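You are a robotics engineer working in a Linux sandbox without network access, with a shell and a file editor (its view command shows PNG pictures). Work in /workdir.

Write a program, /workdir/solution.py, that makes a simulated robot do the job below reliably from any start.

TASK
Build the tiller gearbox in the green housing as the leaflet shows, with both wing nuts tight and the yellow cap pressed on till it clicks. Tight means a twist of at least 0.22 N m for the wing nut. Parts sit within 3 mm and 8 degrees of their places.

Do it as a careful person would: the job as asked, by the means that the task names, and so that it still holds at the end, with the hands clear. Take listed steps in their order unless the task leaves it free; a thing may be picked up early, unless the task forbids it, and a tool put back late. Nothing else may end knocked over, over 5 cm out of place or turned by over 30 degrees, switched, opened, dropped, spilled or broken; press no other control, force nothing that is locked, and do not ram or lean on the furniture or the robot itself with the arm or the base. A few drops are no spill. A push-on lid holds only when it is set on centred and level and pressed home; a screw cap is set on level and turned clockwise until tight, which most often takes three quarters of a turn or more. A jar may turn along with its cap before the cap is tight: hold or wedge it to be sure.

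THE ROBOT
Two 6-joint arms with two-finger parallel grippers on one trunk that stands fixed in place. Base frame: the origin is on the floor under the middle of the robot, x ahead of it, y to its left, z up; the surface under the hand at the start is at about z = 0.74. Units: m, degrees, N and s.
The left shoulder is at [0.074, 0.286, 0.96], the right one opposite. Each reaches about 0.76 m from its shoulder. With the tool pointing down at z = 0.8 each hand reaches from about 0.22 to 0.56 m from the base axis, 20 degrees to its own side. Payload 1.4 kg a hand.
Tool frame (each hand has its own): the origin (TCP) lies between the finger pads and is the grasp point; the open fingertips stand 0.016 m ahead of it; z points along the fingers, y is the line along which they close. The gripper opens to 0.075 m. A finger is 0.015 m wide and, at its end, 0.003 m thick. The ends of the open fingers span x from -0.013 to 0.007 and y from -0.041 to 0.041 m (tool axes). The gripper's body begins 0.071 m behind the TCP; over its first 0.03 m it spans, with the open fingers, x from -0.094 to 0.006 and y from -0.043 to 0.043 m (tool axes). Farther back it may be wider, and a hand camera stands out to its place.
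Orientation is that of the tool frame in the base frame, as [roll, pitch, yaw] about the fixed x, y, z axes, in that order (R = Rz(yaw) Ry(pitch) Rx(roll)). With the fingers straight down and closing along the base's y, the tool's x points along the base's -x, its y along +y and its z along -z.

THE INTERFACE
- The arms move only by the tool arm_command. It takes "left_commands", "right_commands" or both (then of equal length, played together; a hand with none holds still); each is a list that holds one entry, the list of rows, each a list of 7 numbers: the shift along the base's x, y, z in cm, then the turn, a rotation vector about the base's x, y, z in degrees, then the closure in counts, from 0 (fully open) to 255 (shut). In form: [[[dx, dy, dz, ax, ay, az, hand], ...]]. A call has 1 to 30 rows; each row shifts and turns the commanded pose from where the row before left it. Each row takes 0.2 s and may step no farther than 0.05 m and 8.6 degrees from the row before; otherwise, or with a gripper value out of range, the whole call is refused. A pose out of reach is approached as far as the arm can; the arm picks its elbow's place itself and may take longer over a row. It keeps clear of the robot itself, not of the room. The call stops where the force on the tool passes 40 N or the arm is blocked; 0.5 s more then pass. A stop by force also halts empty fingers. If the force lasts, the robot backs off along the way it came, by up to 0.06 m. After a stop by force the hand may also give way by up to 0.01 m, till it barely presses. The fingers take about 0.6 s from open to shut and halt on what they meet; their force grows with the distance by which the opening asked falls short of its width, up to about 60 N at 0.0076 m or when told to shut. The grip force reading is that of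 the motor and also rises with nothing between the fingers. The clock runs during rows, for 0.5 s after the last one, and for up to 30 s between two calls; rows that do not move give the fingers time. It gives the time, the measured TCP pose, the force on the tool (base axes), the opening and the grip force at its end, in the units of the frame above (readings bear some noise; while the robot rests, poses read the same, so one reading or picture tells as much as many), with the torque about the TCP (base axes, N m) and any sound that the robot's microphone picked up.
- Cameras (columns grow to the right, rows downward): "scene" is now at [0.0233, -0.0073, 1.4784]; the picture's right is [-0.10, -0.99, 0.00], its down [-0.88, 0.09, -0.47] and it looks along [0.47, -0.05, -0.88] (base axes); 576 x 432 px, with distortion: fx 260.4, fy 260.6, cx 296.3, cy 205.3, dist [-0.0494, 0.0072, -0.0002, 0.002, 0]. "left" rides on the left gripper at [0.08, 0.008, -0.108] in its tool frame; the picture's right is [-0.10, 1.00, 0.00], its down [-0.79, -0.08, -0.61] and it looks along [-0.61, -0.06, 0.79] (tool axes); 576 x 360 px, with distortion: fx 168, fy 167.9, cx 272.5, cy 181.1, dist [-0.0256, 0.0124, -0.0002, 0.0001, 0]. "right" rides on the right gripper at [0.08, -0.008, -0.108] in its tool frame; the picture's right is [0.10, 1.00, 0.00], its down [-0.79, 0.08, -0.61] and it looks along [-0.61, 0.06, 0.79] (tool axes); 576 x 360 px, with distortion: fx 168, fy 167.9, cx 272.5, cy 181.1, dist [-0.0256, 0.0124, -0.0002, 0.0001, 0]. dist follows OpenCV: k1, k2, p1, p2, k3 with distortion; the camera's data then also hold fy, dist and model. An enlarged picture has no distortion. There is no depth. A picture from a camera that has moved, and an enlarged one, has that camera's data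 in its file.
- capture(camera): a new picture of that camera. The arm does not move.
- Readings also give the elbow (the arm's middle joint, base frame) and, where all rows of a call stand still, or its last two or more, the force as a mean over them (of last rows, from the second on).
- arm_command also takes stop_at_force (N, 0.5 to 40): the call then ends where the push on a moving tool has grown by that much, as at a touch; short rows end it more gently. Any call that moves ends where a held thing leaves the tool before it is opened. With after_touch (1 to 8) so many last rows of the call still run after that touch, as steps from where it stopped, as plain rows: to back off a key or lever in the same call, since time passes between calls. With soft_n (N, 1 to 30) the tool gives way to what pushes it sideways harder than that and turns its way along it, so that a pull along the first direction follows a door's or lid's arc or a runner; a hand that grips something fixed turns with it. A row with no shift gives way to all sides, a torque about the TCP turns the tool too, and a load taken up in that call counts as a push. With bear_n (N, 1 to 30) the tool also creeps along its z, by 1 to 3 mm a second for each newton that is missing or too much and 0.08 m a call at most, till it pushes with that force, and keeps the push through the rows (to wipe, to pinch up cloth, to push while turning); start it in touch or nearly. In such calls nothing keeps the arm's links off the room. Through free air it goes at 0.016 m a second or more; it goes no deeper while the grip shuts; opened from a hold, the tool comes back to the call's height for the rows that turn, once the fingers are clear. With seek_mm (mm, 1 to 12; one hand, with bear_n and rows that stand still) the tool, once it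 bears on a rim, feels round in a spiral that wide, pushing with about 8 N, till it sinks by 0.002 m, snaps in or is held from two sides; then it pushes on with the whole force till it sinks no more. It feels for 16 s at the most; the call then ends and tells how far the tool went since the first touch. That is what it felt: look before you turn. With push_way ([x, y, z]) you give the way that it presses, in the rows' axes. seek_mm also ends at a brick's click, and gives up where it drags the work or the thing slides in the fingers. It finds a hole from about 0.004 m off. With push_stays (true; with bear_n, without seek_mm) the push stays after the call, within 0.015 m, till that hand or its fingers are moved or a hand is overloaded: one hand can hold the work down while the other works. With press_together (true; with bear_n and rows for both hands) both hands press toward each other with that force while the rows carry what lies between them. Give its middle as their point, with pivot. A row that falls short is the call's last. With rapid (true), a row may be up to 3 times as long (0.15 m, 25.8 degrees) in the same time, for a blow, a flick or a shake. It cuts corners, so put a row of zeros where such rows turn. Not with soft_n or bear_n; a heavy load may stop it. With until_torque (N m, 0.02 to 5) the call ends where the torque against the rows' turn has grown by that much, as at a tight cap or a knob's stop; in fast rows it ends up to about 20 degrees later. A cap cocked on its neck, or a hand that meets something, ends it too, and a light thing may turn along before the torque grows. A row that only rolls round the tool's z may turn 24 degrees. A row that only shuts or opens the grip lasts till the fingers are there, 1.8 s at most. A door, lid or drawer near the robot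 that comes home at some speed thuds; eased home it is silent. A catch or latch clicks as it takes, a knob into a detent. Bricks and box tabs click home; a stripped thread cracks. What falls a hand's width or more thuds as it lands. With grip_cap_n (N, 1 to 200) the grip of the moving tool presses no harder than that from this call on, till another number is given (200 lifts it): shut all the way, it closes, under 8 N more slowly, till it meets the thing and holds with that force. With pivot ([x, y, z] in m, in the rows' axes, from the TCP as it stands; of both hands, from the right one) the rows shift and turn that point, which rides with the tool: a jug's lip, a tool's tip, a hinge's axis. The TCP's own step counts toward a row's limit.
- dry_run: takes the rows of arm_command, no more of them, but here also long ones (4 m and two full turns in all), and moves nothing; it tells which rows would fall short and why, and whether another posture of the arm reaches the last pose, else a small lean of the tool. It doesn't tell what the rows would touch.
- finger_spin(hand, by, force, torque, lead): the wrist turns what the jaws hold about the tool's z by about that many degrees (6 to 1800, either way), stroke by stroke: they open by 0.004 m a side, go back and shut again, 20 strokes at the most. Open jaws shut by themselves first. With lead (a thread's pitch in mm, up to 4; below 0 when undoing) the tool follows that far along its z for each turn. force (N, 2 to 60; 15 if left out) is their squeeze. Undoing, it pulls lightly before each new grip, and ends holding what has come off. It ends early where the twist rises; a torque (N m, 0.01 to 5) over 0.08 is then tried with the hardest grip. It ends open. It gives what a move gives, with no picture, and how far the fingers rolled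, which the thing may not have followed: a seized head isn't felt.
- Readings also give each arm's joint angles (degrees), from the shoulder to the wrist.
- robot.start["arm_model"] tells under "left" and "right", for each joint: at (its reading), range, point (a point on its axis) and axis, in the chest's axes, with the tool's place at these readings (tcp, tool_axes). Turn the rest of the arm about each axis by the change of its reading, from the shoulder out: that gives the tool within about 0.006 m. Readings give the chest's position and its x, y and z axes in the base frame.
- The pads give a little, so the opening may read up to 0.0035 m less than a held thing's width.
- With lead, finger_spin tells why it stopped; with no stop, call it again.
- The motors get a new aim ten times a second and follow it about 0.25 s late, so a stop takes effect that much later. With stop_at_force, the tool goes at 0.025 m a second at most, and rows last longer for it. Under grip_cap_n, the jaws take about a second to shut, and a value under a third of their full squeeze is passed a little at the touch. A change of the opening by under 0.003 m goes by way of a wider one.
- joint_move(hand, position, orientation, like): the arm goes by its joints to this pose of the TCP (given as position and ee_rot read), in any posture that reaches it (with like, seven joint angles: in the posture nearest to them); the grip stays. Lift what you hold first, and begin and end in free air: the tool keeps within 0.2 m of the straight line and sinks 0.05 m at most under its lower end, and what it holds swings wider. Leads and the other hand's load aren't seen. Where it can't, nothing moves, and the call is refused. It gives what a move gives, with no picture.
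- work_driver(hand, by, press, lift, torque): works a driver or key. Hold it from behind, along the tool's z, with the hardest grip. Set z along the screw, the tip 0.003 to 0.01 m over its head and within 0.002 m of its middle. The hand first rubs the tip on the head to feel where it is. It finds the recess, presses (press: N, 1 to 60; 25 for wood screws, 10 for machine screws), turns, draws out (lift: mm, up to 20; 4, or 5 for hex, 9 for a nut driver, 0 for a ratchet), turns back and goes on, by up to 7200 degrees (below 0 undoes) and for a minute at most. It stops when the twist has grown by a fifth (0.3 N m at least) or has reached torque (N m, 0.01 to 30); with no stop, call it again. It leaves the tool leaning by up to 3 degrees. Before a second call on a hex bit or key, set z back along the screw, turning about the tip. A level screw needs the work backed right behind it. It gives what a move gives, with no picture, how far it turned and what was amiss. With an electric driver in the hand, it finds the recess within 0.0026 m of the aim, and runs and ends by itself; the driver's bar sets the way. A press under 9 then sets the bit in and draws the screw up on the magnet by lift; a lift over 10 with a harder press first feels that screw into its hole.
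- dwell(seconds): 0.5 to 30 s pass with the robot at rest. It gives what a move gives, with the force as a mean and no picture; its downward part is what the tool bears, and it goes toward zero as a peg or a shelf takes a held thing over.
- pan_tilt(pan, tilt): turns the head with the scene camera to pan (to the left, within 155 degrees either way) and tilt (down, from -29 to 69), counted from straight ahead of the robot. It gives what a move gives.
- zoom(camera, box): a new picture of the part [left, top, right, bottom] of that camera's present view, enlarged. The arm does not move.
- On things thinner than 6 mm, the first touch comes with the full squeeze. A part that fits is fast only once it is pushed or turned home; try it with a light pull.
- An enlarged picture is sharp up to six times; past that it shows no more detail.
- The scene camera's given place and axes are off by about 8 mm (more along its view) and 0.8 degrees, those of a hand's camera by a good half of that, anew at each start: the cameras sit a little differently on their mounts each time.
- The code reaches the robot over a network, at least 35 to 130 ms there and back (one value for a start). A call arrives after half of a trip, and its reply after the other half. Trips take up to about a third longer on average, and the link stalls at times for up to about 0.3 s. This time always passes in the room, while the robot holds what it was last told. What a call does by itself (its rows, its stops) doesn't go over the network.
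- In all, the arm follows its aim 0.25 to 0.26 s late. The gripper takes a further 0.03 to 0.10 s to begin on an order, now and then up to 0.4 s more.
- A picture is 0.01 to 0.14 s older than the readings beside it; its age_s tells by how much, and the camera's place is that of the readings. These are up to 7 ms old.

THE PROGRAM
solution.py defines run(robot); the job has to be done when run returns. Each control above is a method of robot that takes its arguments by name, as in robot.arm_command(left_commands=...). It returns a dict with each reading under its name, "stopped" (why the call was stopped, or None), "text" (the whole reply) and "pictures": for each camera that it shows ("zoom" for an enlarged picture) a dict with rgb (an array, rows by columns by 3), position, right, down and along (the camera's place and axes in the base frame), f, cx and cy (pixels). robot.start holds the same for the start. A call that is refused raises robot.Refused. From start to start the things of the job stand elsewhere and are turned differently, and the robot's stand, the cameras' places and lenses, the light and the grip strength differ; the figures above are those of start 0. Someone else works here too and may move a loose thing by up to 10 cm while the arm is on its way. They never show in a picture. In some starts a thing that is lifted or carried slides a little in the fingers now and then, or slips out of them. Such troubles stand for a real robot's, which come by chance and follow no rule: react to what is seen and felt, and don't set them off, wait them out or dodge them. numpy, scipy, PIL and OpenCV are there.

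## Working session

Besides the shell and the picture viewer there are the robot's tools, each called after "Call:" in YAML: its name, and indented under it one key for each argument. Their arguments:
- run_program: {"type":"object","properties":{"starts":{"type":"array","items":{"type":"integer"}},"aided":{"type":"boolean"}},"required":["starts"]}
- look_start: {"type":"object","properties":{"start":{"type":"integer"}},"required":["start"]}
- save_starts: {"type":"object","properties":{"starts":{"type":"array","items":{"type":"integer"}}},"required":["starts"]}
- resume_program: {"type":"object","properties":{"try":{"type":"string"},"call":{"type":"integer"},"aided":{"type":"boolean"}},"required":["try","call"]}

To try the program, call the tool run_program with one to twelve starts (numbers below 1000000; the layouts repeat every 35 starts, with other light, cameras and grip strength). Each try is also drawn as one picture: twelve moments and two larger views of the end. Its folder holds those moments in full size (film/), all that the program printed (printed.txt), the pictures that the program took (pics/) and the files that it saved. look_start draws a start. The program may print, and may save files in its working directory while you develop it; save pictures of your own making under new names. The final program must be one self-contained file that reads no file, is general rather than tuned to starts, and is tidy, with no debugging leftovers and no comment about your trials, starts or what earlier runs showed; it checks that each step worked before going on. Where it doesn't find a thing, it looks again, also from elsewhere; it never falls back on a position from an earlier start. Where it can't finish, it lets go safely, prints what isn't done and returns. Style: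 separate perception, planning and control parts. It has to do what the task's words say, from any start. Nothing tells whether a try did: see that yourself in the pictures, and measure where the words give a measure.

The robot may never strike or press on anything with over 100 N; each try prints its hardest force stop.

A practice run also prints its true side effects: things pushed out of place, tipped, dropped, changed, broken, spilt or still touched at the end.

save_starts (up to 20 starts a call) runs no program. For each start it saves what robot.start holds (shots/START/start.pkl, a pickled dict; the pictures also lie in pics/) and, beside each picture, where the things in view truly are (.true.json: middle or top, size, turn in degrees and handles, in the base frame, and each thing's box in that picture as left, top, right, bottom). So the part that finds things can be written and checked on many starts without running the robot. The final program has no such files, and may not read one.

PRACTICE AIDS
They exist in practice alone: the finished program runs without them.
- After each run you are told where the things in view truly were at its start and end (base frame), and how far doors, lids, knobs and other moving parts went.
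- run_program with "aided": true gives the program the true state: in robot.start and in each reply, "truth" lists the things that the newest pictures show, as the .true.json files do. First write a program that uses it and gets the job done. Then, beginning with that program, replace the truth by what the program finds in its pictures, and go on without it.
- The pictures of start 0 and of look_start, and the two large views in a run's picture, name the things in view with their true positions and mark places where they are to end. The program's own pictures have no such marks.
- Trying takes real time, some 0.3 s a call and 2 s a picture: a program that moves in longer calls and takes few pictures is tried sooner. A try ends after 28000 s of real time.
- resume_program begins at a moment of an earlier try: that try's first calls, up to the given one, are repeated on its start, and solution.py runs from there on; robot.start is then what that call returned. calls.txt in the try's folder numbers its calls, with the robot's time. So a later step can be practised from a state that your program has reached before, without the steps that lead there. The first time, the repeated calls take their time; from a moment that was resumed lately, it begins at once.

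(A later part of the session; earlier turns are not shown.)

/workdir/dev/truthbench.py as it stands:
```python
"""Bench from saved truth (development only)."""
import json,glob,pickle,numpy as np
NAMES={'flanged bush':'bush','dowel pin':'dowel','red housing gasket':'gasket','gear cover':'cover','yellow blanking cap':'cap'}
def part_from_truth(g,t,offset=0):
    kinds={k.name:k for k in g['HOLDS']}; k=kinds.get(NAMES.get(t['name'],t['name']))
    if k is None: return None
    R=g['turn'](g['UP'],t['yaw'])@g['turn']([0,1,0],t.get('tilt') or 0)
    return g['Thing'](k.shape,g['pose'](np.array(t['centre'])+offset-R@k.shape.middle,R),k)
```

```bash
cd /workdir; cat src/h_arm.py
```

```text
# ======================================================================================
# Control: cameras and arms
# ======================================================================================

class Trouble(Exception):
    """A step did not go as planned; the message says how."""


class Camera:
    """Takes enlarged pictures of places in the room."""

    def __init__(self, robot, name, picture):
        self.robot, self.name = robot, name
        self.f, self.centre = picture["f"], np.array([picture["cx"], picture["cy"]])
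        self.size = np.array(picture["rgb"].shape[1::-1], float)

    def zoom(self, camera_pose, point, half_width):
        """A picture round a point, at least half_width wide to each side of it."""
        p = apply(inv(camera_pose), point)
        half = np.clip(self.f * half_width / max(p[2], 0.03), self.size[0] / 13, self.size[0] / 3) * self.size / self.size[0]
        slope = p[:2] / max(p[2], 0.03)
        middle = np.clip(slope * (1 - 0.03 * min(slope @ slope, 2)) * self.f + self.centre, half, self.size - half)
        box = np.r_[middle - half, middle + half].tolist()
        return self.robot.zoom(camera=self.name, box=box)["pictures"]["zoom"]


class Head:
    """The scene camera, held in one direction."""

    def __init__(self, robot):
        robot.pan_tilt(pan=0, tilt=62)
        picture = robot.capture(camera="scene")["pictures"]["scene"]
        self.camera, self.pose = Camera(robot, "scene", picture), stated_pose(picture)

    def look(self, point, half_width):
        return View(self.camera.zoom(self.pose, point, half_width), self.pose)

    def level(self, T):
        """Correct the camera's pose so that a thing seen at T stands level on the table; returns its pose then."""
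        seen = inv(self.pose) @ T
        self.pose = turned_about(self.pose, self.pose[:3, 3], swing(T[:3, 2], UP))
        along = self.pose[:3, 2]
        self.pose = shifted(self.pose, along * (TABLE_Z - (self.pose @ seen)[2, 3]) / along[2])
        return self.pose @ seen


class Arm:
    """One arm. Poses given to it are true ones: it learns from pictures how far its joints are from their readings."""

    ROW_SHIFT, ROW_TURN = 0.04, 8.0
    # How large its errors may be: lasting offsets of the joints, the base frame's place, and the joints' play.
    DOUBT = np.r_[np.radians([1, 1, 1.5, 2, 2, 2]), freedom((9, 9, 3), (0.25, 0.25, 0.8)),
                  np.radians([0.15, 0.15, 0.2, 0.35, 0.35, 0.5])]
    STICKING, FADING = np.radians([0.3, 0.6, -1.1, 0.5, 0.4, 0.4]), (1.4, -1.25, 1.1, -0.9, 0.6, -0.3, 0)

    def __init__(self, robot, side):
        start = robot.start
        self.robot, self.side = robot, side
        self.kinematics = Kinematics(start["arm_model"][side], start["chest position"])
        self.camera = Camera(robot, side, start["pictures"][side])
        self.errors, self.doubt = np.zeros(18), np.diag(self.DOUBT ** 2)
        self.closure, self.sag = 0, np.zeros(6)
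        self.note(start)
        self.aim, self.last_seen = self.read, self.joints
        self.stated_mount = inv(self.read) @ stated_pose(start["pictures"][side])
        self.mount = self.stated_mount

    def note(self, reply):
        rotation = Rotation.from_euler("xyz", reply[self.side + "_ee_rot"], degrees=True).as_matrix()
        self.read = pose(reply[self.side + "_position"], rotation)
        self.joints = np.radians(reply[self.side + "_joint angles"])[Kinematics.JOINTS]
        self.opening = reply[self.side + "_gripper_width"]
        self.force = np.array(reply[self.side + "_ft_force"])
        self.torque = np.array(reply[self.side + "_ft_torque"])

    @property
    def offsets(self):
        return self.errors[:6] + self.errors[12:]

    @property
    def frame(self):
        """Where the robot's base frame lies in the frame of the survey."""
        return stepped(np.eye(4), self.errors[6:12])

    def true_pose(self, q):
        return self.frame @ self.kinematics.forward(q + self.offsets)

    @property
    def T(self):
        """Where the tool truly is."""
        return self.true_pose(self.joints) @ inv(self.kinematics.forward(self.joints)) @ self.read

    def solve(self, T):
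        """The joint readings at which the tool truly has each pose."""
        return self.kinematics.inverse(inv(self.frame) @ T) - self.offsets

    def aim_for(self, T, shake=0.0):
        """The commanded pose that brings the tool to a true pose; shake adds a share of the joints' sticking."""
        q = self.solve(T) + self.sag + shake * self.STICKING
        if np.isnan(q).any():
            raise Trouble("a pose is out of reach")
        return self.kinematics.forward(q)

    def miss(self, T, point):
        """How far a point of the tool is from where the pose T puts it."""
        return apply(T, point) - apply(self.T, point)

    # ---------------------------------------------------------------- pictures

    def look(self, point, half_width):
        picture = self.camera.zoom(self.T @ self.mount, point, half_width)
        self.read = stated_pose(picture) @ inv(self.stated_mount)
        view = View(picture, self.T @ self.mount)
        view.blockers = [(Gripper(self.opening), self.T)]
        return view

    def calibrate(self):
        """Find how the camera sits on the hand, from the open fingers."""
        self.note(self.robot.dwell(seconds=0.5))
        picture = self.camera.zoom(self.mount, np.zeros(3), 0.07)
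        self.mount = self.stated_mount = inv(self.read) @ stated_pose(picture)
        view, fingers = View(picture, self.mount), Gripper(self.opening)
        fit = locate(view, fingers, [shifted(np.eye(4), self.mount[:3, 2] * d * MM) for d in (-6, 0, 6)], 0.012,
                     freedom(5, 0.4), keep=4)
        if fit.score > 0.45:
            self.mount = inv(fit.T) @ self.stated_mount
        return fit.score > 0.45

    def reconcile(self, expected, seen, middle, doubt):
        """Share the gap between a thing's expected pose and the one that the arm makes it out to have.

        `doubt` is the gap's covariance, about the thing's middle, for a faultless arm. Returns the motion
        that corrects all that was just seen.
        """
        moved = np.degrees(np.abs(self.joints - self.last_seen).max())
        if moved > 0.05:
            kept = np.r_[np.ones(12), np.full(6, 0.7 * np.exp(-moved / 25))]
            self.errors, self.last_seen = self.errors * kept, self.joints
            self.doubt = self.doubt * np.outer(kept, kept) + np.diag((1.001 - kept ** 2) * self.DOUBT ** 2)
        before, point = self.T, apply(seen, middle)
        by_joints = self.kinematics.jacobian(self.joints + self.offsets, apply(inv(self.frame), point))
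        by_frame = np.eye(6)
        by_frame[:3, 3:] = np.cross(np.eye(3), point).T
        J = np.c_[by_joints, by_frame, by_joints]
        gain = self.doubt @ J.T @ np.linalg.inv(J @ self.doubt @ J.T + doubt)
        self.errors = self.errors + gain @ difference(expected @ pose(middle), seen @ pose(middle))
        self.doubt = self.doubt - gain @ J @ self.doubt
        return self.T @ inv(before)

    # ---------------------------------------------------------------- motion

    def send(self, steps, **options):
        """Play a row for each commanded pose; a number among them is a row that sets the fingers to that opening."""
        for first in range(0, len(steps), 30):
            rows = []
            for step in steps[first:first + 30]:
                if np.ndim(step) == 0:
                    self.closure, step = closure_for(step), self.aim
                change = difference(step, self.aim)
                rows.append([*(change[:3] * 100).tolist(), *np.degrees(change[3:]).tolist(), self.closure])
                self.aim = step
            reply = self.robot.arm_command(**{self.side + "_commands": [rows]}, **options)
            self.note(reply)
            short = "out of reach" in reply["text"]
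            if reply["stopped"] or short or "bear_n" in options:
                self.aim = self.read
            if short:
                raise Trouble("the arm fell short of a pose")
            if reply["stopped"]:
                break
        return reply

    def rows_through(self, path, pace=1.0, start=None):
        """Commanded poses, a row apart, on straight lines through true poses."""
        aims, last = [], self.aim if start is None else start
        for target in map(self.aim_for, path):
            shift, angle = gap(target, last)
            n = max(1, int(np.ceil(max(shift / self.ROW_SHIFT, angle / self.ROW_TURN) / pace)))
            aims += [blend(last, target, (k + 1) / n) for k in range(n)]
            last = target
        return aims

    def follow(self, steps, **options):
        """Play rows that nothing should stop."""
        reply = self.send(steps, **options)
        if reply["stopped"]:
            raise Trouble("the arm was stopped: " + str(reply["stopped"]))

    def move(self, path, pace=1.0):
        """Go through true poses in free air."""
        self.follow(self.rows_through(path, pace))

    def learn(self, T, share):
        """Take a share of what is missing to the pose T for the joints' sag."""
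        self.sag += share * np.nan_to_num(self.solve(T) - self.solve(self.T)).clip(-0.04, 0.04)

    def place(self, path, pace=0.25):
        """Move, and end with a fading shake that frees the joints from their friction."""
        self.follow(self.rows_through(path, pace) + [self.aim_for(path[-1], shake) for shake in self.FADING])

    def settle(self, path, points, within):
        """Move in free air, and correct the aim until some points of the tool are in place."""
        for _ in range(4):
            self.place(path)
            path = path[-1:]
            self.learn(path[0], 0.8)
            LOG("settle", (self.miss(path[0], points) / MM).round(1).ravel())
            if np.linalg.norm(self.miss(path[0], points) * [1, 1, 0.4], axis=-1).max() < within:
                break

    def lower(self, T, point, until=0.0, most_lag=4 * MM):
        """Go straight down to `until` above the pose T, or till something bears the tool; returns the height left."""
        left = level = -self.miss(T, point)[2]
        while left - level < most_lag and left > until:
            self.follow([self.aim_for(raised(T, level - 7 * MM * min(k / 4, 1)), shake)
                         for k, shake in enumerate((1.0, -1.0, 1.0, -0.8, 0.4, 0), 1)])
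            level, left = level - 7 * MM, -self.miss(T, point)[2]
            LOG("lower", "left %.1f level %.1f" % (left / MM, level / MM), (self.miss(T, point)[:2] / MM).round(1), self.force)
        return left


def closure_for(opening):
    return int(np.clip(round(255 * (1 - opening / (FULL_OPENING * MM))), 0, 255))
```

```bash
cd /workdir; cat src/i_handling.py; cat dev/stub_main.py dev/harness.py
```

```text
# ======================================================================================
# Control: handling one part
# ======================================================================================

class Lost(Trouble):
    """A part is not where it was thought to be."""


# Where to try a part that is held up: mm aside, the direction from the camera's line of sight, degrees of turn.
TAPS = [(0, 0, 0), (0, 0, 0), (1.3, 0, 0), (1.3, 180, 0), (1.2, 90, 0.6), (1.2, 270, -0.6), (2.3, 0, 0), (2.3, 180, 0),
        (1.2, 90, -0.6), (1.2, 270, 0.6), (2.2, 50, 0), (2.2, 230, 0), (2.2, 130, 0), (2.2, 310, 0)]


class Hand:
    """An arm at work on the bench, steered by its camera."""

    def __init__(self, arm, head, bench, planner):
        self.arm, self.head, self.bench, self.planner = arm, head, bench, planner
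        self.part = self.held = self.hold = None
        self.aligned = False

    # ---------------------------------------------------------------- looking

    def fix(self, around=None):
        """Look at the housing and take from it where the tool truly is."""
        arm, housing = self.arm, self.bench.housing
        wide = not self.aligned or self.part and self.part.kind is COVER
        view = arm.look(housing.middle if around is None else around, 0.2 if wide else 0.125)
        view.blockers += [(part.shape, part.T) for part in self.bench.loose if part is not self.part]
        view.blockers += [(self.part.shape, arm.T @ self.held)] if self.part else []
        shape, sigma = self.bench.assembly(), freedom(20, 8)
        fit = refine([view], shape, housing.T, sigma, (8, 5, 3, 2)) if self.aligned else Fit(housing.T)
        if fit.score < 0.55:
            guesses = [raised(turned_about(housing.T, housing.middle, turn(UP, a)), z)
                       for a in (-5, -2.5, 0, 2.5, 5) for z in (-0.02, 0, 0.02)]
            rough = locate(view, shape, guesses, 0.06, sigma, keep=5)
            fit = max(fit, refine([view], shape, rough.T, sigma, (10, 6, 4, 3, 2)), key=lambda f: f.score)
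        LOG("fix", "%.2f" % fit.score, fit.count, (difference(fit.T, housing.T) * [1e3, 1e3, 1e3, 57, 57, 57]).round(1), (np.sqrt(np.diag(fit.doubt)) * [1e3, 1e3, 1e3, 57, 57, 57]).round(2))
        if fit.score < 0.4:
            raise Trouble("the hand's camera does not find the housing")
        arm.reconcile(housing.T, fit.T, shape.middle, fit.doubt)
        self.aligned = True
        view.pose, view.blockers = arm.T @ arm.mount, [(Gripper(arm.opening), arm.T)]
        return view

    def find(self, part, within, sigma):
        """Search the hand camera's picture for a part near its known pose."""
        view = self.arm.look(part.middle, max(part.shape.reach + within, 0.03) * 1.5)
        fit = follow_part(self.bench.furnish(view, [part]), part.kind, part.T, within, sigma)
        if part.kind.period < 90:
            fit.T = fit.T @ spun(spin_between(fit.T, part.T))
        LOG("find", part.kind.name, "%.2f" % fit.score, fit.count, (difference(fit.T, part.T) * [1e3, 1e3, 1e3, 57, 57, 57]).round(1))
        return fit

    def sight(self, part, within):
        """Look at a loose part and bring its pose and the arm's into agreement."""
        lean = 1.5 if min(part.tilt, 180 - part.tilt) < 6 else 8
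        fit = self.find(part, within, freedom(8, (lean, lean, 10)))
        if fit.score < 0.4:
            raise Lost("the " + part.kind.name + " is not where it was seen")
        doubt = np.diag(freedom((3, 3, 2), (2 * lean, 2 * lean, 30)) ** 2)
        part.T = self.arm.reconcile(part.T, fit.T, part.shape.middle, doubt) @ fit.T

    def witness(self):
        """Let the scene camera tell where a large held part is, since that hides the housing from the hand."""
        arm, housing, shape, T = self.arm, self.bench.housing, self.part.shape, self.arm.T @ self.held
        view = self.head.look(housing.middle + 0.03 * UP, 0.14)
        view.blockers = [(Gripper(arm.opening), arm.T), (shape, T)]
        base = refine([view], self.bench.assembly(), housing.T, freedom(0.5, 0.02), (3, 2))
        view.pose = housing.T @ inv(base.T) @ view.pose
        fit = refine([view], shape, T, freedom(3, 1.5), (10, 6, 4, 3, 2), but=T)
        LOG("witness %.2f %.2f" % (base.score, fit.score), fit.count, (difference(base.T, housing.T)[:3] / MM).round(1), (difference(fit.T, T) * [1e3, 1e3, 1e3, 57, 57, 57]).round(1), (np.sqrt(np.diag(fit.doubt)) * [1e3, 1e3, 1e3, 57, 57, 57]).round(2))
        if fit.score > 0.3:
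            arm.reconcile(fit.T, T, shape.middle, fit.doubt + np.diag(freedom(0.2, 0.1) ** 2))

    def inspect(self):
        """Measure how the part sits in the fingers."""
        arm, part = self.arm, self.part
        view = arm.look(apply(arm.T @ self.held, part.shape.middle), part.shape.reach * 1.5 + 0.006)
        view.pose, view.blockers = arm.mount, [(Gripper(self.hold.width), np.eye(4))]
        fit = follow_part(view, part.kind, self.held, 0.006, freedom((3, 1, 3), (2, 6, 6)))
        LOG("held", part.kind.name, "%.2f" % fit.score, fit.count, (difference(fit.T, self.held) * [1e3, 1e3, 1e3, 57, 57, 57]).round(1))
        if fit.score < 0.35:
            raise Lost("the " + part.kind.name + " is not in the fingers")
        self.held = fit.T if part.kind.period else fit.T @ spun(spin_between(fit.T, self.held))

    # ---------------------------------------------------------------- moving

    def travel(self, goal, opening=None):
        """Go to a pose by a clear way, with the fingers at an opening if they are empty."""
        arm = self.arm
        path = self.planner.route(arm, goal, max(opening or 0, arm.opening), self.part, self.held)
        arm.closure = arm.closure if opening is None else closure_for(opening)
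        arm.move(path + [goal])

    def align(self):
        """Learn the arm's errors from looks at the housing in several postures."""
        middle, base = self.bench.housing.middle, self.arm.kinematics.base
        for yaw, pitch in ((45, 0), (0, 25), (-45, 10)):
            R = tool_rotation(heading(middle - base) + yaw * np.sign(base[1]), pitch)
            goal = pose(middle + 0.17 * UP + R[:, 0] * [0.03, 0.03, 0] - R[:, 2] * [0.13, 0.13, 0], R)
            self.travel(self.arm.true_pose(self.planner.lifted(self.arm, goal, 0)))
            self.fix()

    def park(self):
        side = np.sign(self.arm.kinematics.base[1])
        self.travel(pose((0.1, side * 0.5, 1.0), tool_rotation(side * 70)))

    def pick(self, part, transfer):
        """Take a part and lift it clear of what it stood on."""
        arm, hold, grip = self.arm, transfer.hold, transfer.grip
        opening = self.planner.opening(part, part.T @ grip, hold)
        self.travel(backed(part.T @ grip, BACK_OFF), opening)
        self.sight(part, 0.02)
        if np.linalg.norm(arm.miss(backed(part.T @ grip, BACK_OFF), hold.pad)) > 7 * MM:
            arm.move([backed(part.T @ grip, BACK_OFF - 0.008)], 0.3)
            self.sight(part, 0.005)
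        arm.settle([backed(part.T @ grip, d) for d in (0.022, 0)], hold.pad, 1.3 * MM)
        held = inv(arm.T) @ part.T
        arm.follow([0])
        LOG("gripped %.1f of %.1f" % (arm.opening / MM, hold.width / MM))
        if not -4 * MM < arm.opening - hold.width < 2 * MM:
            arm.follow([opening] + arm.rows_through([backed(part.T @ grip, BACK_OFF)], 0.3))
            raise Lost("the fingers missed the " + part.kind.name)
        self.part, self.hold = part, hold
        self.held = shifted(held, [0, -apply(held, hold.at)[1], 0])
        up = raised(arm.T, LIFT)
        for _ in range(2):
            arm.move([up], 0.2)
            arm.learn(up, 0.6)
            if arm.miss(up, hold.pad)[2] < 6 * MM:
                break
        self.inspect()

    def release(self):
        """Open the fingers and draw them back."""
        arm, here = self.arm, self.arm.T
        self.part.T, opening = here @ self.held, self.hold.width + 2 * SPARE
        self.part = self.held = self.hold = None
        arm.sag = np.zeros(6)
        eased = arm.rows_through([here], 0.3)
        arm.follow(eased + [opening] + arm.rows_through([backed(here, BACK_OFF)] * 2, 0.25, eased[-1]))

    def mesh(self, seat, goal):
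        """The goal with the held gear turned so that its teeth fall between those of the gear before it."""
        if seat.kind not in (DOUBLE, OUTPUT):
            return goal
        before = next(part for part in self.bench.parts if part.kind is (PINION if seat.kind is DOUBLE else DOUBLE))
        (shape, there), here = ((PINION.shape, 12), 30) if seat.kind is DOUBLE else ((DOUBLE_TOP, 14), 32)
        view = self.bench.furnish(self.arm.look(before.middle, 0.05), [before, self.part])
        view.blockers.append((self.part.shape, self.arm.T @ self.held))
        fits = [refine([view], shape, before.T @ spun(a), freedom((1.5, 1.5, 1), (2, 2, 6)), (4, 3, 2))
                for a in np.arange(6) * 60 / there]
        fit = max(fits, key=lambda f: f.score)
        line = self.bench.housing.T
        wanted = 180 + 180 / here + spin_between(fit.T, line) * there / here
        LOG("mesh", [round(f.score, 2) for f in fits], fit.count, "phase %.1f" % wrap(-spin_between(fit.T, line), 360 / there))
        return goal @ spun(wrap(wanted + spin_between(goal, line), 360 / here))

    def bring(self, seat, goal):
        """Bring the held part over its seat; returns the goal, turned as the part needs it."""
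        arm = self.arm
        self.travel(raised(goal, seat.travel + 0.011) @ inv(self.held))
        self.measure()
        return self.mesh(seat, goal)

    def measure(self):
        """Find anew where the held part is against the housing."""
        self.inspect()
        self.fix()
        if self.part.kind is COVER:
            self.witness()

    def feel_in(self, seat, goal, until):
        """Lower the held part to `until` above its goal. Where it is held up, lift it and try a little aside."""
        arm, level, taps = self.arm, seat.travel, 0
        toward = heading(apply(arm.T @ self.held, [0, 0, 0]) - apply(arm.T, arm.mount[:3, 3]))
        ends = np.array([(-STUD_X, 0, 0), (STUD_X, 0, 0)] if seat.spins else [(0, 0, 0)]) * MM
        for _ in range(16):
            reach, angle, spin = TAPS[taps % len(TAPS)]
            if seat.kind in (DOUBLE, OUTPUT) and level < 0.013:
                reach, spin = 0, wrap(taps * 0.382, 1) * seat.kind.period
            elif not seat.spins:
                spin = 0
            target = shifted(goal, turn(UP, toward + angle) @ [reach * MM, 0, 0]) @ spun(spin)
            if level > seat.travel - 3 * MM:
                arm.settle([raised(target, seat.travel + 3.5 * MM) @ inv(self.held)], apply(self.held, ends), 0.9 * MM)
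            else:
                arm.place([raised(target, level + (6 if seat.spins else 3.5) * MM) @ inv(self.held)])
            if taps < 2 or seat.spins:
                self.measure()
            left = arm.lower(target @ inv(self.held), self.held[:3, 3], min(until, 0.8 * MM))
            if left < until:
                return
            level, taps = left, 1 if left < level - 4 * MM and taps else taps + 1
            LOG("held up at %.1f" % (left / MM))
        raise Trouble("the " + seat.name + " does not go in")

    def check(self, part, seat, goal):
        """See whether a part that was let go sits on its seat."""
        view = self.bench.furnish(self.fix(apply(goal, part.shape.middle)), [part])
        fit = fit_part([view], part.kind, goal, freedom((0.7, 0.7, 4), (2, 2, 6)), spans=(6, 4, 3, 2))
        off = difference(fit.T, goal)
        LOG("check %.2f" % fit.score, fit.count, (off * [1e3, 1e3, 1e3, 57, 57, 57]).round(1))
        if fit.score < 0.4 or np.linalg.norm(off[:2]) > 2.5 * MM or off[2] > 2 * MM or angle_between(fit.T[:3, 2], UP) > 6:
            raise Trouble("the " + seat.name + " is not on its seat")
        part.T, part.seat = fit.T, seat

    def insert(self, seat, goal):
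        """Set the held part on its seat and let go of it."""
        part, goal = self.part, self.bring(seat, goal)
        self.feel_in(seat, goal, seat.drop)
        self.release()
        self.check(part, seat, goal)
import sys
sys.path.insert(0,'/workdir/dev')
import harness as h
from harness import g,LOG
globals().update({k:v for k,v in g.items() if not k.startswith('__')})
import truthbench
def setup(robot):
    arms=[Arm(robot,s) for s in ('left','right')]
    for a in arms:
        s=1 if a.side=='left' else -1
        goal=pose((0.1,s*0.5,1.0),tool_rotation(s*70))
        q0,q1=a.joints,a.solve(goal); n=int(np.abs(np.degrees(q1-q0)).max()/6)+1
        a.move(list(a.kinematics.forward(np.linspace(q0,q1,n+1)[1:])))
        LOG(a.side,a.calibrate(),(a.mount-a.stated_mount)[:3,3]/MM)
    head=Head(robot)
    truth=robot.capture(camera='scene')['truth']
    v=head.look([0.43,-0.03,0.77],0.25)
    f=locate(v,HOUSING,[pose((0.43,-0.03,0.74),turn(UP,-90))],0.15,freedom(10,2),normal=UP)
    H=head.level(refine([head.look(f.T[:3,3]+[0,0,0.02],0.15)],HOUSING,f.T,freedom(10,2)).T)
    V=[head.look([0.45,0.28,0.75],0.36),head.look([0.45,-0.3,0.75],0.36)]
    b=Bench(H); FLAT=b.FLAT
    B=locate(V[1],BOARD,[H@pose((0.286,-0.015,0))],0.1,FLAT,normal=UP)
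    R=locate(V[0],RACK,[H@pose((-0.3,-0.12,0))],0.1,FLAT,normal=UP)
    b.fixed+=[Thing(BOARD,B.T),Thing(RACK,R.T),Thing(ROBOT,pose((0,0,TABLE_Z)))]
    b.fixed.append(Thing(LEAFLET,H@pose((0,0.22,0))@pose(rotation=turn([1,0,0],62))@pose((0,0.148,0))))
    cover=[t for t in truth if t['name']=='gear cover'][0]; c=truthbench.part_from_truth(g,cover)
    offset=(locate(V[0],c.shape,[c.T],0.03,FLAT,normal=UP).T-c.T)[:3,3]*[1,1,0]
    b.parts=[p for p in (truthbench.part_from_truth(g,t,offset) for t in truth) if p]
    LOG('housing',H[:3,3],heading(H[:3,0]),'offset',offset,len(b.parts))
    planner=Planner(b,arms); head.offset=offset
    return b,planner,{a:Hand(a,head,b,planner) for a in arms},head
def relocate(state,part):
    b,planner,hands,head=state
    truth=head.camera.robot.capture(camera='scene')['truth']
    c=[p for p in (truthbench.part_from_truth(g,t,head.offset) for t in truth) if p and p.kind is part.kind]
    c=[p for p in c if all(np.linalg.norm(p.middle-o.middle)>0.012 for o in b.parts if o is not part)]
    part.T=c[0].T; LOG('RELOCATED',part.middle)
def grab(state,seat):
    b,planner,hands,head=state
    for _ in range(3):
        plans=[(planner.to_seat(p,p.T,seat),p) for p in b.loose if p.kind is seat.kind]
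        t,part=min([x for x in plans if x[0]],key=lambda x:x[0].cost)
        LOG('PLAN',seat.name,t.arm.side,'cost %.1f'%t.cost,part.middle,'pick z',(part.T@t.grip)[:3,2],'place x',(t.goal@t.grip)[:3,0])
        hand=hands[t.arm]
        for o in hands.values():
            if o is not hand and o.arm.T[0,3]>0.15: o.park()
        if not hand.aligned: hand.align()
        try:
            hand.pick(part,t); return hand,part,t
        except Lost as e:
            LOG('LOST',e); hand.park(); relocate(state,part)
def work(state,seats):
    b,planner,hands,head=state
    for seat in seats:
        hand,part,t=grab(state,seat); hand.insert(seat,t.goal)
        h.checkpoint(state,seat.name)
def run(robot):
    robot=h.begin(robot)
    def go():
        state=setup(robot); h.checkpoint(state); work(state,SEATS[:10])
    h.guarded(go)
"""Development harness: module from src, logging, overlays, checkpoints."""
import sys,types,pickle,os,time,io,traceback,numpy as np,cv2
sys.path.insert(0,'/workdir/dev')
import vis
from devlog import Logged
gen=types.ModuleType('gen'); sys.modules['gen']=gen; g=gen.__dict__
vis.use(g)
np.set_printoptions(precision=3,suppress=True,linewidth=200)
R=[None]; T0=time.time(); out=[None]
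def LOG(*a):
    if out[0] is None: print(*a); return
    print(f'{R[0].n:4d} {time.time()-T0:4.0f}s',*a,file=out[0],flush=True)
g['LOG']=LOG
pending={}
_refine=g['refine']
def refine(views,shape,T,*a,**k):
    f=_refine(views,shape,T,*a,**k)
    v=views[0]
    if out[0] is not None and v.size[0]>=570 and len(views)==1:
        key=(id(v),id(shape))
        if key not in pending or pending[key][2].score<=f.score: pending[key]=(v,shape,f,v.pose.copy(),list(v.blockers),k.get('but'))
    return f
g['refine']=refine
def flush():
    byview={}
    for v,shape,f,P,B,but in pending.values(): byview.setdefault(id(v),[]).append((v,shape,f,P,B))
    for items in byview.values():
        v=items[0][0]
        if not hasattr(v,'tag') or v.tag[1]=='scene': continue
        keep=v.pose,v.blockers; v.pose,v.blockers=items[0][3],items[0][4]
        items=sorted(items,key=lambda i:-i[2].score)[:2]
        im=vis.overlay(v,[(s,f.T) for _,s,f,_,_ in items]); v.pose,v.blockers=keep
        cv2.putText(im,f'{v.tag[0]} '+' '.join(f'{f.score:.2f}' for _,_,f,_,_ in items),(3,14),0,0.5,(255,255,0),1,cv2.LINE_AA)
        vis.save(f'dbg/{v.tag[0]:04d}.jpg',im)
    pending.clear()
_look=g['Arm'].look
def look(self,*a,**k):
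    flush(); v=_look(self,*a,**k); v.tag=(R[0].n,self.side); return v
g['Arm'].look=look
_hlook=g['Head'].look
def hlook(self,*a,**k):
    flush(); v=_hlook(self,*a,**k); v.tag=(R[0].n,'head'); return v
g['Head'].look=hlook
def named():
    d={}
    for n,o in g.items():
        if isinstance(o,(g['Shape'],g['Kind'])): d[n]=o
        if isinstance(o,g['Kind']): d[n+'.shape']=o.shape
    for k,s in enumerate(g['SEATS']): d[f'seat{k}']=s
    for kind,hs in g['HOLDS'].items():
        for k,h in enumerate(hs): d[f'hold{kind.name}{k}']=h
    return d
def checkpoint(state,label=''):
    ids={id(o):n for n,o in named().items()}; ids[id(R[0])]='robot'
    class P(pickle.Pickler):
        def persistent_id(s,o): return ids.get(id(o))
    with open(f'ck_{R[0].n}.pkl','wb') as f: P(f).dump(state)
    LOG('CHECKPOINT',R[0].n,label)
def restore(fn):
    d=named(); d['robot']=R[0]
    class U(pickle.Unpickler):
        def persistent_load(s,i): return d[i]
    with open(fn,'rb') as f: return U(f).load()
def begin(robot,first=0):
    R[0]=Logged(robot); R[0].n=first; out[0]=open('out.txt','w'); os.makedirs('dbg',exist_ok=True); return R[0]
def guarded(fn):
    try: fn()
    except Exception:
        LOG(traceback.format_exc()); print(traceback.format_exc()[-600:])
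    flush()
```

```bash
cd /workdir; cat src/d_vision.py src/e_scene.py
```

```text
# ======================================================================================
# Perception: fitting shapes to pictures
# ======================================================================================

class View:
    """An undistorted picture, the pose of its camera and its edges."""

    BINS = 8

    def __init__(self, picture, camera_pose=None):
        self.rgb = np.ascontiguousarray(picture["rgb"], np.uint8)
        self.f, self.centre = picture["f"], np.array([picture["cx"], picture["cy"]])
        self.size = np.array(self.rgb.shape[1::-1])
        self.pose = stated_pose(picture) if camera_pose is None else camera_pose
        self.smooth = cv2.GaussianBlur(self.rgb.astype(np.float32), (0, 0), 0.9)
        tone = np.sqrt(self.smooth * (110 / max(np.median(self.smooth), 50)) + 12) * 22
        self.gx = cv2.Sobel(tone, cv2.CV_32F, 1, 0, scale=1 / 8)
        self.gy = cv2.Sobel(tone, cv2.CV_32F, 0, 1, scale=1 / 8)
        self.blockers = []
        self._maps = {}

    def reduced(self, factor):
        """The same view with fewer pixels."""
        if factor < 1.3:
            return self
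        if ("reduced", factor) not in self._maps:
            rgb = cv2.resize(self.rgb, None, fx=1 / factor, fy=1 / factor, interpolation=cv2.INTER_AREA)
            cx, cy = (self.centre + 0.5) / factor - 0.5
            self._maps["reduced", factor] = View(dict(rgb=rgb, f=self.f / factor, cx=cx, cy=cy), self.pose)
        small = self._maps["reduced", factor]
        small.pose, small.blockers = self.pose, self.blockers
        return small

    @property
    def eye(self):
        return self.pose[:3, 3]

    def project(self, points):
        p = apply(inv(self.pose), points)
        return p[..., :2] / np.maximum(p[..., 2:], 1e-3) * self.f + self.centre

    def rays(self, pixels):
        d = (np.asarray(pixels, float) - self.centre) / self.f
        return np.concatenate([d, np.ones(d.shape[:-1] + (1,))], -1) @ self.pose[:3, :3].T

    def on_level(self, pixels, z):
        rays = self.rays(pixels)
        return self.eye + rays * ((z - self.eye[2]) / rays[..., 2:])

    def inside(self, pixels, margin=3):
        return np.all((pixels > margin) & (pixels < self.size - 1 - margin), axis=-1)

    def scale_at(self, point):
        """Pixels per metre."""
        return self.f / max(apply(inv(self.pose), point)[2], 0.02)

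    def sees(self, points, but=None):
        """Which points lie in the picture and behind none of the known things."""
        seen = self.inside(self.project(points)) & (apply(inv(self.pose), points)[:, 2] > 0.02)
        if not seen.any():
            return seen
        middle = points.mean(0)
        spread, sight = np.linalg.norm(points - middle, axis=1).max(), self.eye - middle
        for shape, T in self.blockers:
            offset = apply(T, shape.middle) - middle
            aside = np.linalg.norm(offset - sight * np.clip(offset @ sight / (sight @ sight), 0, 1))
            if T is not but and aside < spread + shape.reach and seen.any():
                back = inv(T)
                seen[seen] = ~shape.hides(apply(back, points[seen]), apply(back, self.eye))
        return seen

    def edges_of(self, shape, T, but=None, hidden=True):
        """Edge points of a posed shape, their pixels and normals; with hidden, less those behind other things."""
        points, tangents = shape.edges(apply(inv(T), self.eye))
        points, tangents = apply(T, points), tangents @ T[:3, :3].T
        seen = self.sees(points, but) if hidden else np.ones(len(points), bool)
        points, tangents = points[seen], tangents[seen]
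        pixels = self.project(points)
        along = self.project(points + tangents * 0.1 * MM) - pixels
        along /= np.maximum(np.linalg.norm(along, axis=1, keepdims=True), 1e-9)
        return points, pixels, np.c_[-along[:, 1], along[:, 0]]

    def colours(self, pixels):
        p = np.asarray(pixels, np.float32).reshape(-1, 1, 2)
        return cv2.remap(self.smooth, p, None, cv2.INTER_LINEAR, borderMode=cv2.BORDER_REPLICATE)[:, 0]

    def edge_candidates(self, pixels, normals, span, keep=4):
        """Offsets along each normal at which an edge runs the right way, and how clear each one is."""
        offsets = np.arange(-span - 1, span + 2)
        tangents = np.c_[normals[:, 1], -normals[:, 0]]
        line = pixels[:, None] + offsets[None, :, None] * normals[:, None]
        gx = gy = 0
        for side in (-1.5, 0, 1.5):
            where = (line + side * tangents[:, None]).astype(np.float32)
            gx = gx + cv2.remap(self.gx, where, None, cv2.INTER_LINEAR) / 3
            gy = gy + cv2.remap(self.gy, where, None, cv2.INTER_LINEAR) / 3
        nx, ny = normals[:, 0, None, None], normals[:, 1, None, None]
        across = np.linalg.norm(gx * nx + gy * ny, axis=2)
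        along = np.linalg.norm(gx * ny - gy * nx, axis=2)
        before, here, after = across[:, :-2], across[:, 1:-1], across[:, 2:]
        peak = (here >= before) & (here > after)
        strength = np.where(peak, np.maximum(here - 1.5 * along[:, 1:-1], 0), 0)
        place = offsets[1:-1] + np.clip(0.5 * (after - before) / np.maximum(2 * here - before - after, 1e-6), -1, 1)
        best = np.argsort(-strength, axis=1)[:, :keep]
        return np.take_along_axis(place, best, 1), clearness(np.take_along_axis(strength, best, 1))

    def edge_map(self):
        """How clear an edge is at each pixel, and the direction across it."""
        if "edges" not in self._maps:
            xx, xy, yy = (self.gx ** 2).sum(2), (self.gx * self.gy).sum(2), (self.gy ** 2).sum(2)
            strength = np.sqrt(np.hypot(xx - yy, 2 * xy))
            ridge = np.maximum(strength - 0.75 * cv2.GaussianBlur(strength, (0, 0), 2.5), 0)
            self._maps["edges"] = clearness(2.5 * ridge), 0.5 * np.arctan2(2 * xy, xx - yy)
        return self._maps["edges"]

    def direction_maps(self, shrink):
        """For each edge direction, how clearly such an edge passes near each pixel of the shrunk picture."""
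        if shrink not in self._maps:
            clear, direction = self.edge_map()
            maps = []
            for k in range(self.BINS):
                agree = np.clip(2 * np.cos(2 * (direction - k * np.pi / self.BINS)) - 0.85, 0, 1)
                spread = cv2.dilate((clear * agree).astype(np.float32), np.ones((2 * (shrink // 2) + 1,) * 2))
                maps.append(cv2.GaussianBlur(spread, (0, 0), 0.55 * shrink)[::shrink, ::shrink])
            maps = np.array(maps)
            self._maps[shrink] = maps - np.array([cv2.blur(m, (11, 11)) for m in maps]) * 0.7
        return self._maps[shrink]

    def shift_scores(self, pixels, normals, span, shrink):
        """How well edge points match at each shift of up to span pixels, in steps of shrink."""
        maps, n = self.direction_maps(shrink), int(np.ceil(span / shrink))
        bins = np.round(np.arctan2(normals[:, 1], normals[:, 0]) / np.pi * self.BINS).astype(int) % self.BINS
        height, width = maps.shape[1:]
        scores = np.zeros((2 * n + 1, 2 * n + 1), np.float32)
        for (u, v), k in zip(np.round(pixels / shrink).astype(int).tolist(), bins.tolist()):
            u0, u1, v0, v1 = max(u - n, 0), min(u + n + 1, width), max(v - n, 0), min(v + n + 1, height)
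            if u0 < u1 and v0 < v1:
                scores[v0 - v + n:v1 - v + n, u0 - u + n:u1 - u + n] += maps[k, v0:v1, u0:u1]
        return scores / max(len(pixels), 12)


def stated_pose(picture):
    u, _, vt = np.linalg.svd(np.c_[picture["right"], picture["down"], picture["along"]])
    return pose(picture["position"], u @ vt)


def clearness(strength):
    """Edge strength squashed to 0..1, with grain and wood pattern near 0."""
    excess = np.maximum(strength - 1.2, 0)
    return excess / (excess + 2.5)


class Fit:
    """A pose found in pictures, the share of the expected edges that were there, and its covariance."""

    def __init__(self, T, score=0.0, count=0, doubt=np.eye(6)):
        self.T, self.score, self.count, self.doubt = T, score, count, doubt


def freedom(shift_mm, turn_degrees):
    """Expected error of a guessed pose: three shifts and three turns about the frame's axes."""
    return np.r_[np.broadcast_to(shift_mm, 3) * MM, np.radians(np.broadcast_to(turn_degrees, 3))]


def refine(views, shape, T, sigma, spans=(6, 3, 2), guess=None, but=None):
    """Move a posed shape until its edges lie on edges of the pictures; sigma ties it to the guess."""
    guess = T if guess is None else guess
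    tie = np.diag(1 / sigma ** 2)
    score, count, information = 0.0, 0, tie
    for span in spans:
        middle = apply(T, shape.middle)
        rows, places, clears = [], [], []
        for view in views:
            points, pixels, normals = view.edges_of(shape, T, but)
            if len(points):
                place, clear = view.edge_candidates(pixels, normals, span)
                p = apply(inv(view.pose), points)
                slope = np.c_[normals, -(normals * p[:, :2]).sum(1) / p[:, 2]] * view.f / p[:, 2:]
                slope = slope @ view.pose[:3, :3].T
                rows.append(np.c_[slope, np.cross(points - middle, slope)])
                places.append(place)
                clears.append(clear)
        if sum(map(len, rows)) < 10:
            return Fit(T)
        J, place, clear = np.vstack(rows), np.vstack(places), np.vstack(clears)
        off = np.r_[middle - apply(guess, shape.middle), rotvec(T[:3, :3] @ guess[:3, :3].T)]
        step, index = np.zeros(6), np.arange(len(J))
        for width in np.geomspace(span * 0.7, max(span * 0.3, 0.8), 6):
            miss = place - (J @ step)[:, None]
            weights = clear / (1 + (miss / width) ** 2) ** 2
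            best = weights.argmax(1)
            weight = weights[index, best] * 0.5 / width ** 2
            information = J.T @ (J * weight[:, None]) + tie
            step = np.linalg.solve(information, J.T @ (weight * place[index, best]) - tie @ off)
        miss = place - (J @ step)[:, None]
        score, count = float(np.mean(np.max(clear * np.exp(-(miss / 1.3) ** 2), axis=1))), len(J)
        T = shifted(turned_about(T, middle, rot(step[3:])), step[:3])
    return Fit(T, score, count, 16 * np.linalg.inv(information))


def shift_guesses(view, shape, T, within, keep=3, normal=None, most=250):
    """The best placements of a shape shifted by up to `within` in a plane, square to the view if none is given."""
    points, pixels, normals = view.edges_of(shape, T, hidden=False)
    if len(points) < 10:
        return []
    middle = points.mean(0)
    scale = view.scale_at(middle)
    shrink = int(np.clip(round(scale * 0.7 * MM), 1, 4))
    thin = max(1, len(points) // most)
    scores = view.shift_scores(pixels[::thin], normals[::thin], within * scale, shrink)
    peaks = np.argwhere(scores == ndimage.maximum_filter(scores, 5))
    peaks = peaks[np.argsort(-scores[tuple(peaks.T)])[:keep]]
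    normal = unit(middle - view.eye) if normal is None else normal
    guesses = []
    for v, u in peaks:
        ray = view.rays(view.project(middle) + (np.array([u, v]) - len(scores) // 2) * shrink)
        target = view.eye + ray * ((middle - view.eye) @ normal) / (ray @ normal)
        guesses.append((float(scores[v, u]), shifted(T, target - middle)))
    return guesses


def locate(view, shape, guesses, within, sigma, keep=3, normal=None, but=None):
    """Search a picture for a shape round some guessed poses and return the best fit."""
    found = [g for T in guesses for g in shift_guesses(view, shape, T, within, keep, normal)]
    fits = [refine([view], shape, T, sigma, but=but) for _, T in sorted(found, key=lambda g: -g[0])[:keep]]
    return max(fits, key=lambda fit: fit.score * min(fit.count, 40), default=Fit(guesses[0]))


# ======================================================================================
# Perception: what lies where
# ======================================================================================

class Thing:
    """Something on the bench. Parts have a kind; `seat` is set once a part is built in."""

    def __init__(self, shape, T, kind=None, score=1.0):
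        self.shape, self.T, self.kind, self.score = shape, T, kind, score
        self.seat = None

    @property
    def middle(self):
        return apply(self.T, self.shape.middle)

    @property
    def tilt(self):
        return angle_between(self.T[:3, 2], UP)

    def box(self, margin=0.0):
        """The lowest and the highest corner of an upright box round the thing."""
        half = np.abs(self.T[:3, :3]) @ np.r_[self.shape.extent, (self.shape.top - self.shape.bottom) / 2] + margin
        return self.middle - half, self.middle + half


def clearance(points, things, room=0.0, enough=0.012, floor=TABLE_Z):
    """How far each set of points stays from the table and from things, less the room each point needs."""
    flat, room = points.reshape(-1, 3), np.broadcast_to(room, points.shape[:-1]).ravel()
    least = np.minimum(flat[:, 2] - floor - room, enough)
    x, y, z = np.ascontiguousarray(flat.T)
    for thing in things:
        low, high = thing.box(enough + room.max(initial=0))
        near = np.flatnonzero((z < high[2]) & (x > low[0]) & (x < high[0]) & (y > low[1]) & (y < high[1]))
        if len(near):
            least[near] = np.minimum(least[near], thing.shape.distance(apply(inv(thing.T), flat[near])) - room[near])
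    return least.reshape(points.shape[:-1]).min(-1)


def colour_shares(view, outline):
    """The share of each of the parts' colours among the pixels inside an outline."""
    mask = np.zeros(view.rgb.shape[:2], np.uint8)
    cv2.fillConvexPoly(mask, cv2.convexHull(np.round(outline).astype(np.int32)), 1)
    r, g, b = np.log(np.vstack([view.smooth[mask > 0], [1, 1, 1]]) + 2).T
    warm, deep = r - g, g - b
    yellow, green = deep > 0.55 + 3 * np.maximum(warm, 0.05), warm < -0.15
    brass, red = (deep > 0.56) & ~yellow & ~green, (warm > 0.5) & (deep < 0.4)
    return dict(yellow=yellow.mean(), green=green.mean(), brass=brass.mean(), red=red.mean(),
                steel=1 - (yellow | brass | red).mean())


def seeds(view, things):
    """Pixels at which something shows that is none of the known things, each with its strength."""
    scale = view.scale_at(view.on_level(view.size / 2, TABLE_Z)) * MM
    small = view.reduced(round(scale / 1.6, 1))
    scale *= small.f / view.f
    free = np.ones(small.rgb.shape[:2], np.uint8)
    for thing in things:
        for u, v in small.edges_of(thing.shape, thing.T, thing.T)[1]:
            cv2.circle(free, (round(u), round(v)), round(2.5 * scale), 0, -1)
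        for s in thing.shape.solids:
            if not s.half.any() or thing.shape in (COVER.shape, LEAFLET):
                rims = np.vstack([s.rim(s.r + 2 * MM, z, 5 * MM)[0] for z in (s.z0, s.z1)])
                cv2.fillConvexPoly(free, cv2.convexHull(small.project(apply(thing.T, rims)).astype(np.int32)), 0)
    for shape, T in view.blockers:
        if isinstance(shape, Gripper):
            for points in shape.corners:
                cv2.fillConvexPoly(free, cv2.convexHull(small.project(apply(T, points)).astype(np.int32)), 0)
    free = cv2.erode(free, np.ones((3, 3)))
    xx, xy, yy = (cv2.GaussianBlur((a * b).sum(2) * free, (0, 0), 4 * scale)
                  for a, b in ((small.gx, small.gx), (small.gx, small.gy), (small.gy, small.gy)))
    corner = np.sqrt(np.maximum(xx + yy - np.hypot(xx - yy, 2 * xy), 0) / 2)
    peaks = np.argwhere((corner == ndimage.maximum_filter(corner, round(22 * scale))) & (corner > 3.3))
    return [(corner[v, u], (np.array([u, v]) + 0.5) * view.f / small.f - 0.5) for v, u in peaks]


def attitudes(kind, tilt):
    """The orientations to try for a part whose axis leans by tilt."""
    level = tilt in (0, 180)
    step = np.degrees((4.5 if kind.plain is kind.shape else 8) * MM / kind.shape.reach)
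    headings = [0] if level else np.arange(0, 180 if kind is DOWEL and tilt == 90 else 360, step)
    spins = [0] if kind.period < 90 else np.arange(0, kind.period, step) if level else (0, 90)
    return [turn(UP, a) @ turn([0, 1, 0], tilt) @ turn(UP, spin) for a in headings for spin in spins]


def fit_part(views, kind, T, sigma, but=None, spans=(4, 3, 2)):
    """Refine a part's pose; a gear is tried at several turns of its teeth."""
    spins = np.arange(3) * kind.period / 3 if kind.plain is not kind.shape else [0]
    return max((refine(views, kind.shape, T @ pose(rotation=turn(UP, spin)), sigma, spans, but=but) for spin in spins),
               key=lambda fit: fit.score)


def find_part(view, kind, guesses, within, sigma, but=None, keep=3):
    """Search a picture for a part round guessed poses: first in a coarse copy, then in full detail."""
    scale = view.scale_at(guesses[0][:3, 3]) * MM
    small = view.reduced(round(scale / (1.9 if kind.plain is kind.shape else 0.75), 1))
    fit = locate(small, kind.plain, guesses, within, sigma, keep, UP, but)
    if small is view or fit.score < 0.25:
        return fit
    return fit_part([view], kind, fit.T, sigma, but, (int(np.clip(1.5 * view.f / small.f, 4, 8)), 3, 2))


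def follow_part(view, kind, T, within, sigma):
    """Find a part that is at or near a known pose, and try it nearer and farther along the line of sight."""
    fit = fit_part([view], kind, T, sigma, spans=(8, 5, 3, 2))
    if fit.score < 0.58:
        fit = max(fit, find_part(view, kind, [T], within, sigma), key=lambda f: f.score)
    sight = unit(apply(fit.T, kind.shape.middle) - view.eye)
    others = [refine([view], kind.shape, shifted(fit.T, sight * d * MM), sigma, (2, 2), fit.T) for d in (-2.5, 2.5)]
    return max([fit] + others, key=lambda f: f.score)


class Bench:
    """All that is known to be on the bench."""

    FLAT = freedom((10, 10, 0.2), (0.1, 0.1, 3))

    def __init__(self, housing):
        self.housing = Thing(HOUSING, housing)
        self.fixed, self.parts = [self.housing], []

    @property
    def things(self):
        return self.fixed + self.parts

    @property
    def loose(self):
        return [part for part in self.parts if not part.seat]

    def assembly(self):
        """The housing with all that is built into it, in the housing's frame."""
        built = [(part.kind, inv(self.housing.T) @ part.T) for part in self.parts if part.seat]
        return Group([(HOUSING, np.eye(4))] + [(kind.shape, T) for kind, T in built if kind in (GASKET, COVER)],
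                     [(kind.shape, T) for kind, T in built if kind not in (GASKET, COVER)])

    def missing(self, kind):
        return kind.count - sum(part.kind is kind for part in self.parts)

    def furnish(self, view, but=()):
        """Tell a view what may hide things in it."""
        view.blockers = [b for b in view.blockers if isinstance(b[0], Gripper)]
        view.blockers += [(thing.shape, thing.T) for thing in self.things if thing not in but]
        return view

    def on_bench(self, point):
        x, y = apply(inv(self.housing.T), point)[:2]
        return -0.56 < x < 0.62 and -0.3 < y < 0.28 and point[0] > 0.13

    def rested(self, kind, T, eye):
        """The pose slid along the line of sight until the part rests on something; None if it cannot be there."""
        points = apply(T, kind.skin)
        sight = eye - points.mean(0)
        for height in np.arange(0, 20, 1.5) * MM:
            shift = sight / sight[2] * (TABLE_Z + height - points[:, 2].min())
            if clearance(points + shift, self.things) > -1.2 * MM:
                return shifted(T, shift)
        return None

    def try_seed(self, view, kind, pixel, tilt):
        """The part of one kind that best explains a spot in a picture, or None."""
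        ring_of_pixels = pixel + np.array([(1, 0), (0, 1), (-1, 0), (0, -1)]) * 0.014 * view.scale_at(view.on_level(pixel, TABLE_Z))
        if colour_shares(view, ring_of_pixels)[kind.colour] < 0.06:
            return None
        guesses = []
        for R in attitudes(kind, tilt):
            height = -((kind.skin - kind.shape.middle) @ R[2]).min()
            guesses.append(pose(view.on_level(pixel, TABLE_Z + 4 * MM + height) - R @ kind.shape.middle, R))
        lean = 1.5 if tilt in (0, 180) else 10
        fit = find_part(view, kind, guesses, kind.shape.reach + 3 * MM, freedom((8, 8, 3), (lean, lean, 10)))
        if fit.score < 0.3:
            return None
        T = self.rested(kind, fit.T, view.eye)
        pixels = view.edges_of(kind.shape, fit.T)[1]
        if T is None or len(pixels) < 10 or colour_shares(view, pixels)[kind.colour] < (0.7 if kind.colour == "steel" else 0.3):
            return None
        shown = len(pixels) / len(kind.shape.edges(apply(inv(fit.T), view.eye))[0])
        return Thing(kind.shape, T, kind, fit.score * min(1.0, 0.45 + 0.8 * shown))

    def open_seeds(self, views):
        """The unexplained spots on the bench, strongest first, each in the picture that shows it best."""
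        found = []
        for view in views:
            for strength, pixel in seeds(self.furnish(view), self.things):
                point = view.on_level(pixel, TABLE_Z + 0.02)
                offsets = [np.abs(v.project(point) / v.size - 0.5).max() for v in views]
                if self.on_bench(point) and np.abs(pixel / view.size - 0.5).max() < max(min(offsets) + 0.01, 0.3):
                    found.append((strength, view, pixel))
        return sorted(found, key=lambda seed: -seed[0])

    def detect(self, views):
        """Add the small parts that the pictures show and that are not known yet."""
        spots = self.open_seeds(views)
        for kind in SMALL_KINDS + (BUSH, CAP):
            doubtful = []
            for tilt in (0, *kind.tilts):
                for _, view, pixel in spots:
                    if self.missing(kind) > 0 and self.furnish(view).sees(view.on_level(pixel, TABLE_Z + 0.03)[None])[0]:
                        doubtful += filter(None, [self.try_seed(view, kind, pixel, tilt)])
                        if doubtful and doubtful[-1].score > kind.sure:
                            self.parts.append(doubtful.pop())
            for part in sorted(doubtful, key=lambda part: -part.score):
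                apart = clearance(apply(part.T, kind.skin), self.parts) > -1.5 * MM
                if self.missing(kind) > 0 and part.score > 0.75 * kind.sure and apart:
                    self.parts.append(part)
            if doubtful or not self.missing(kind):
                spots = self.open_seeds(views)
```

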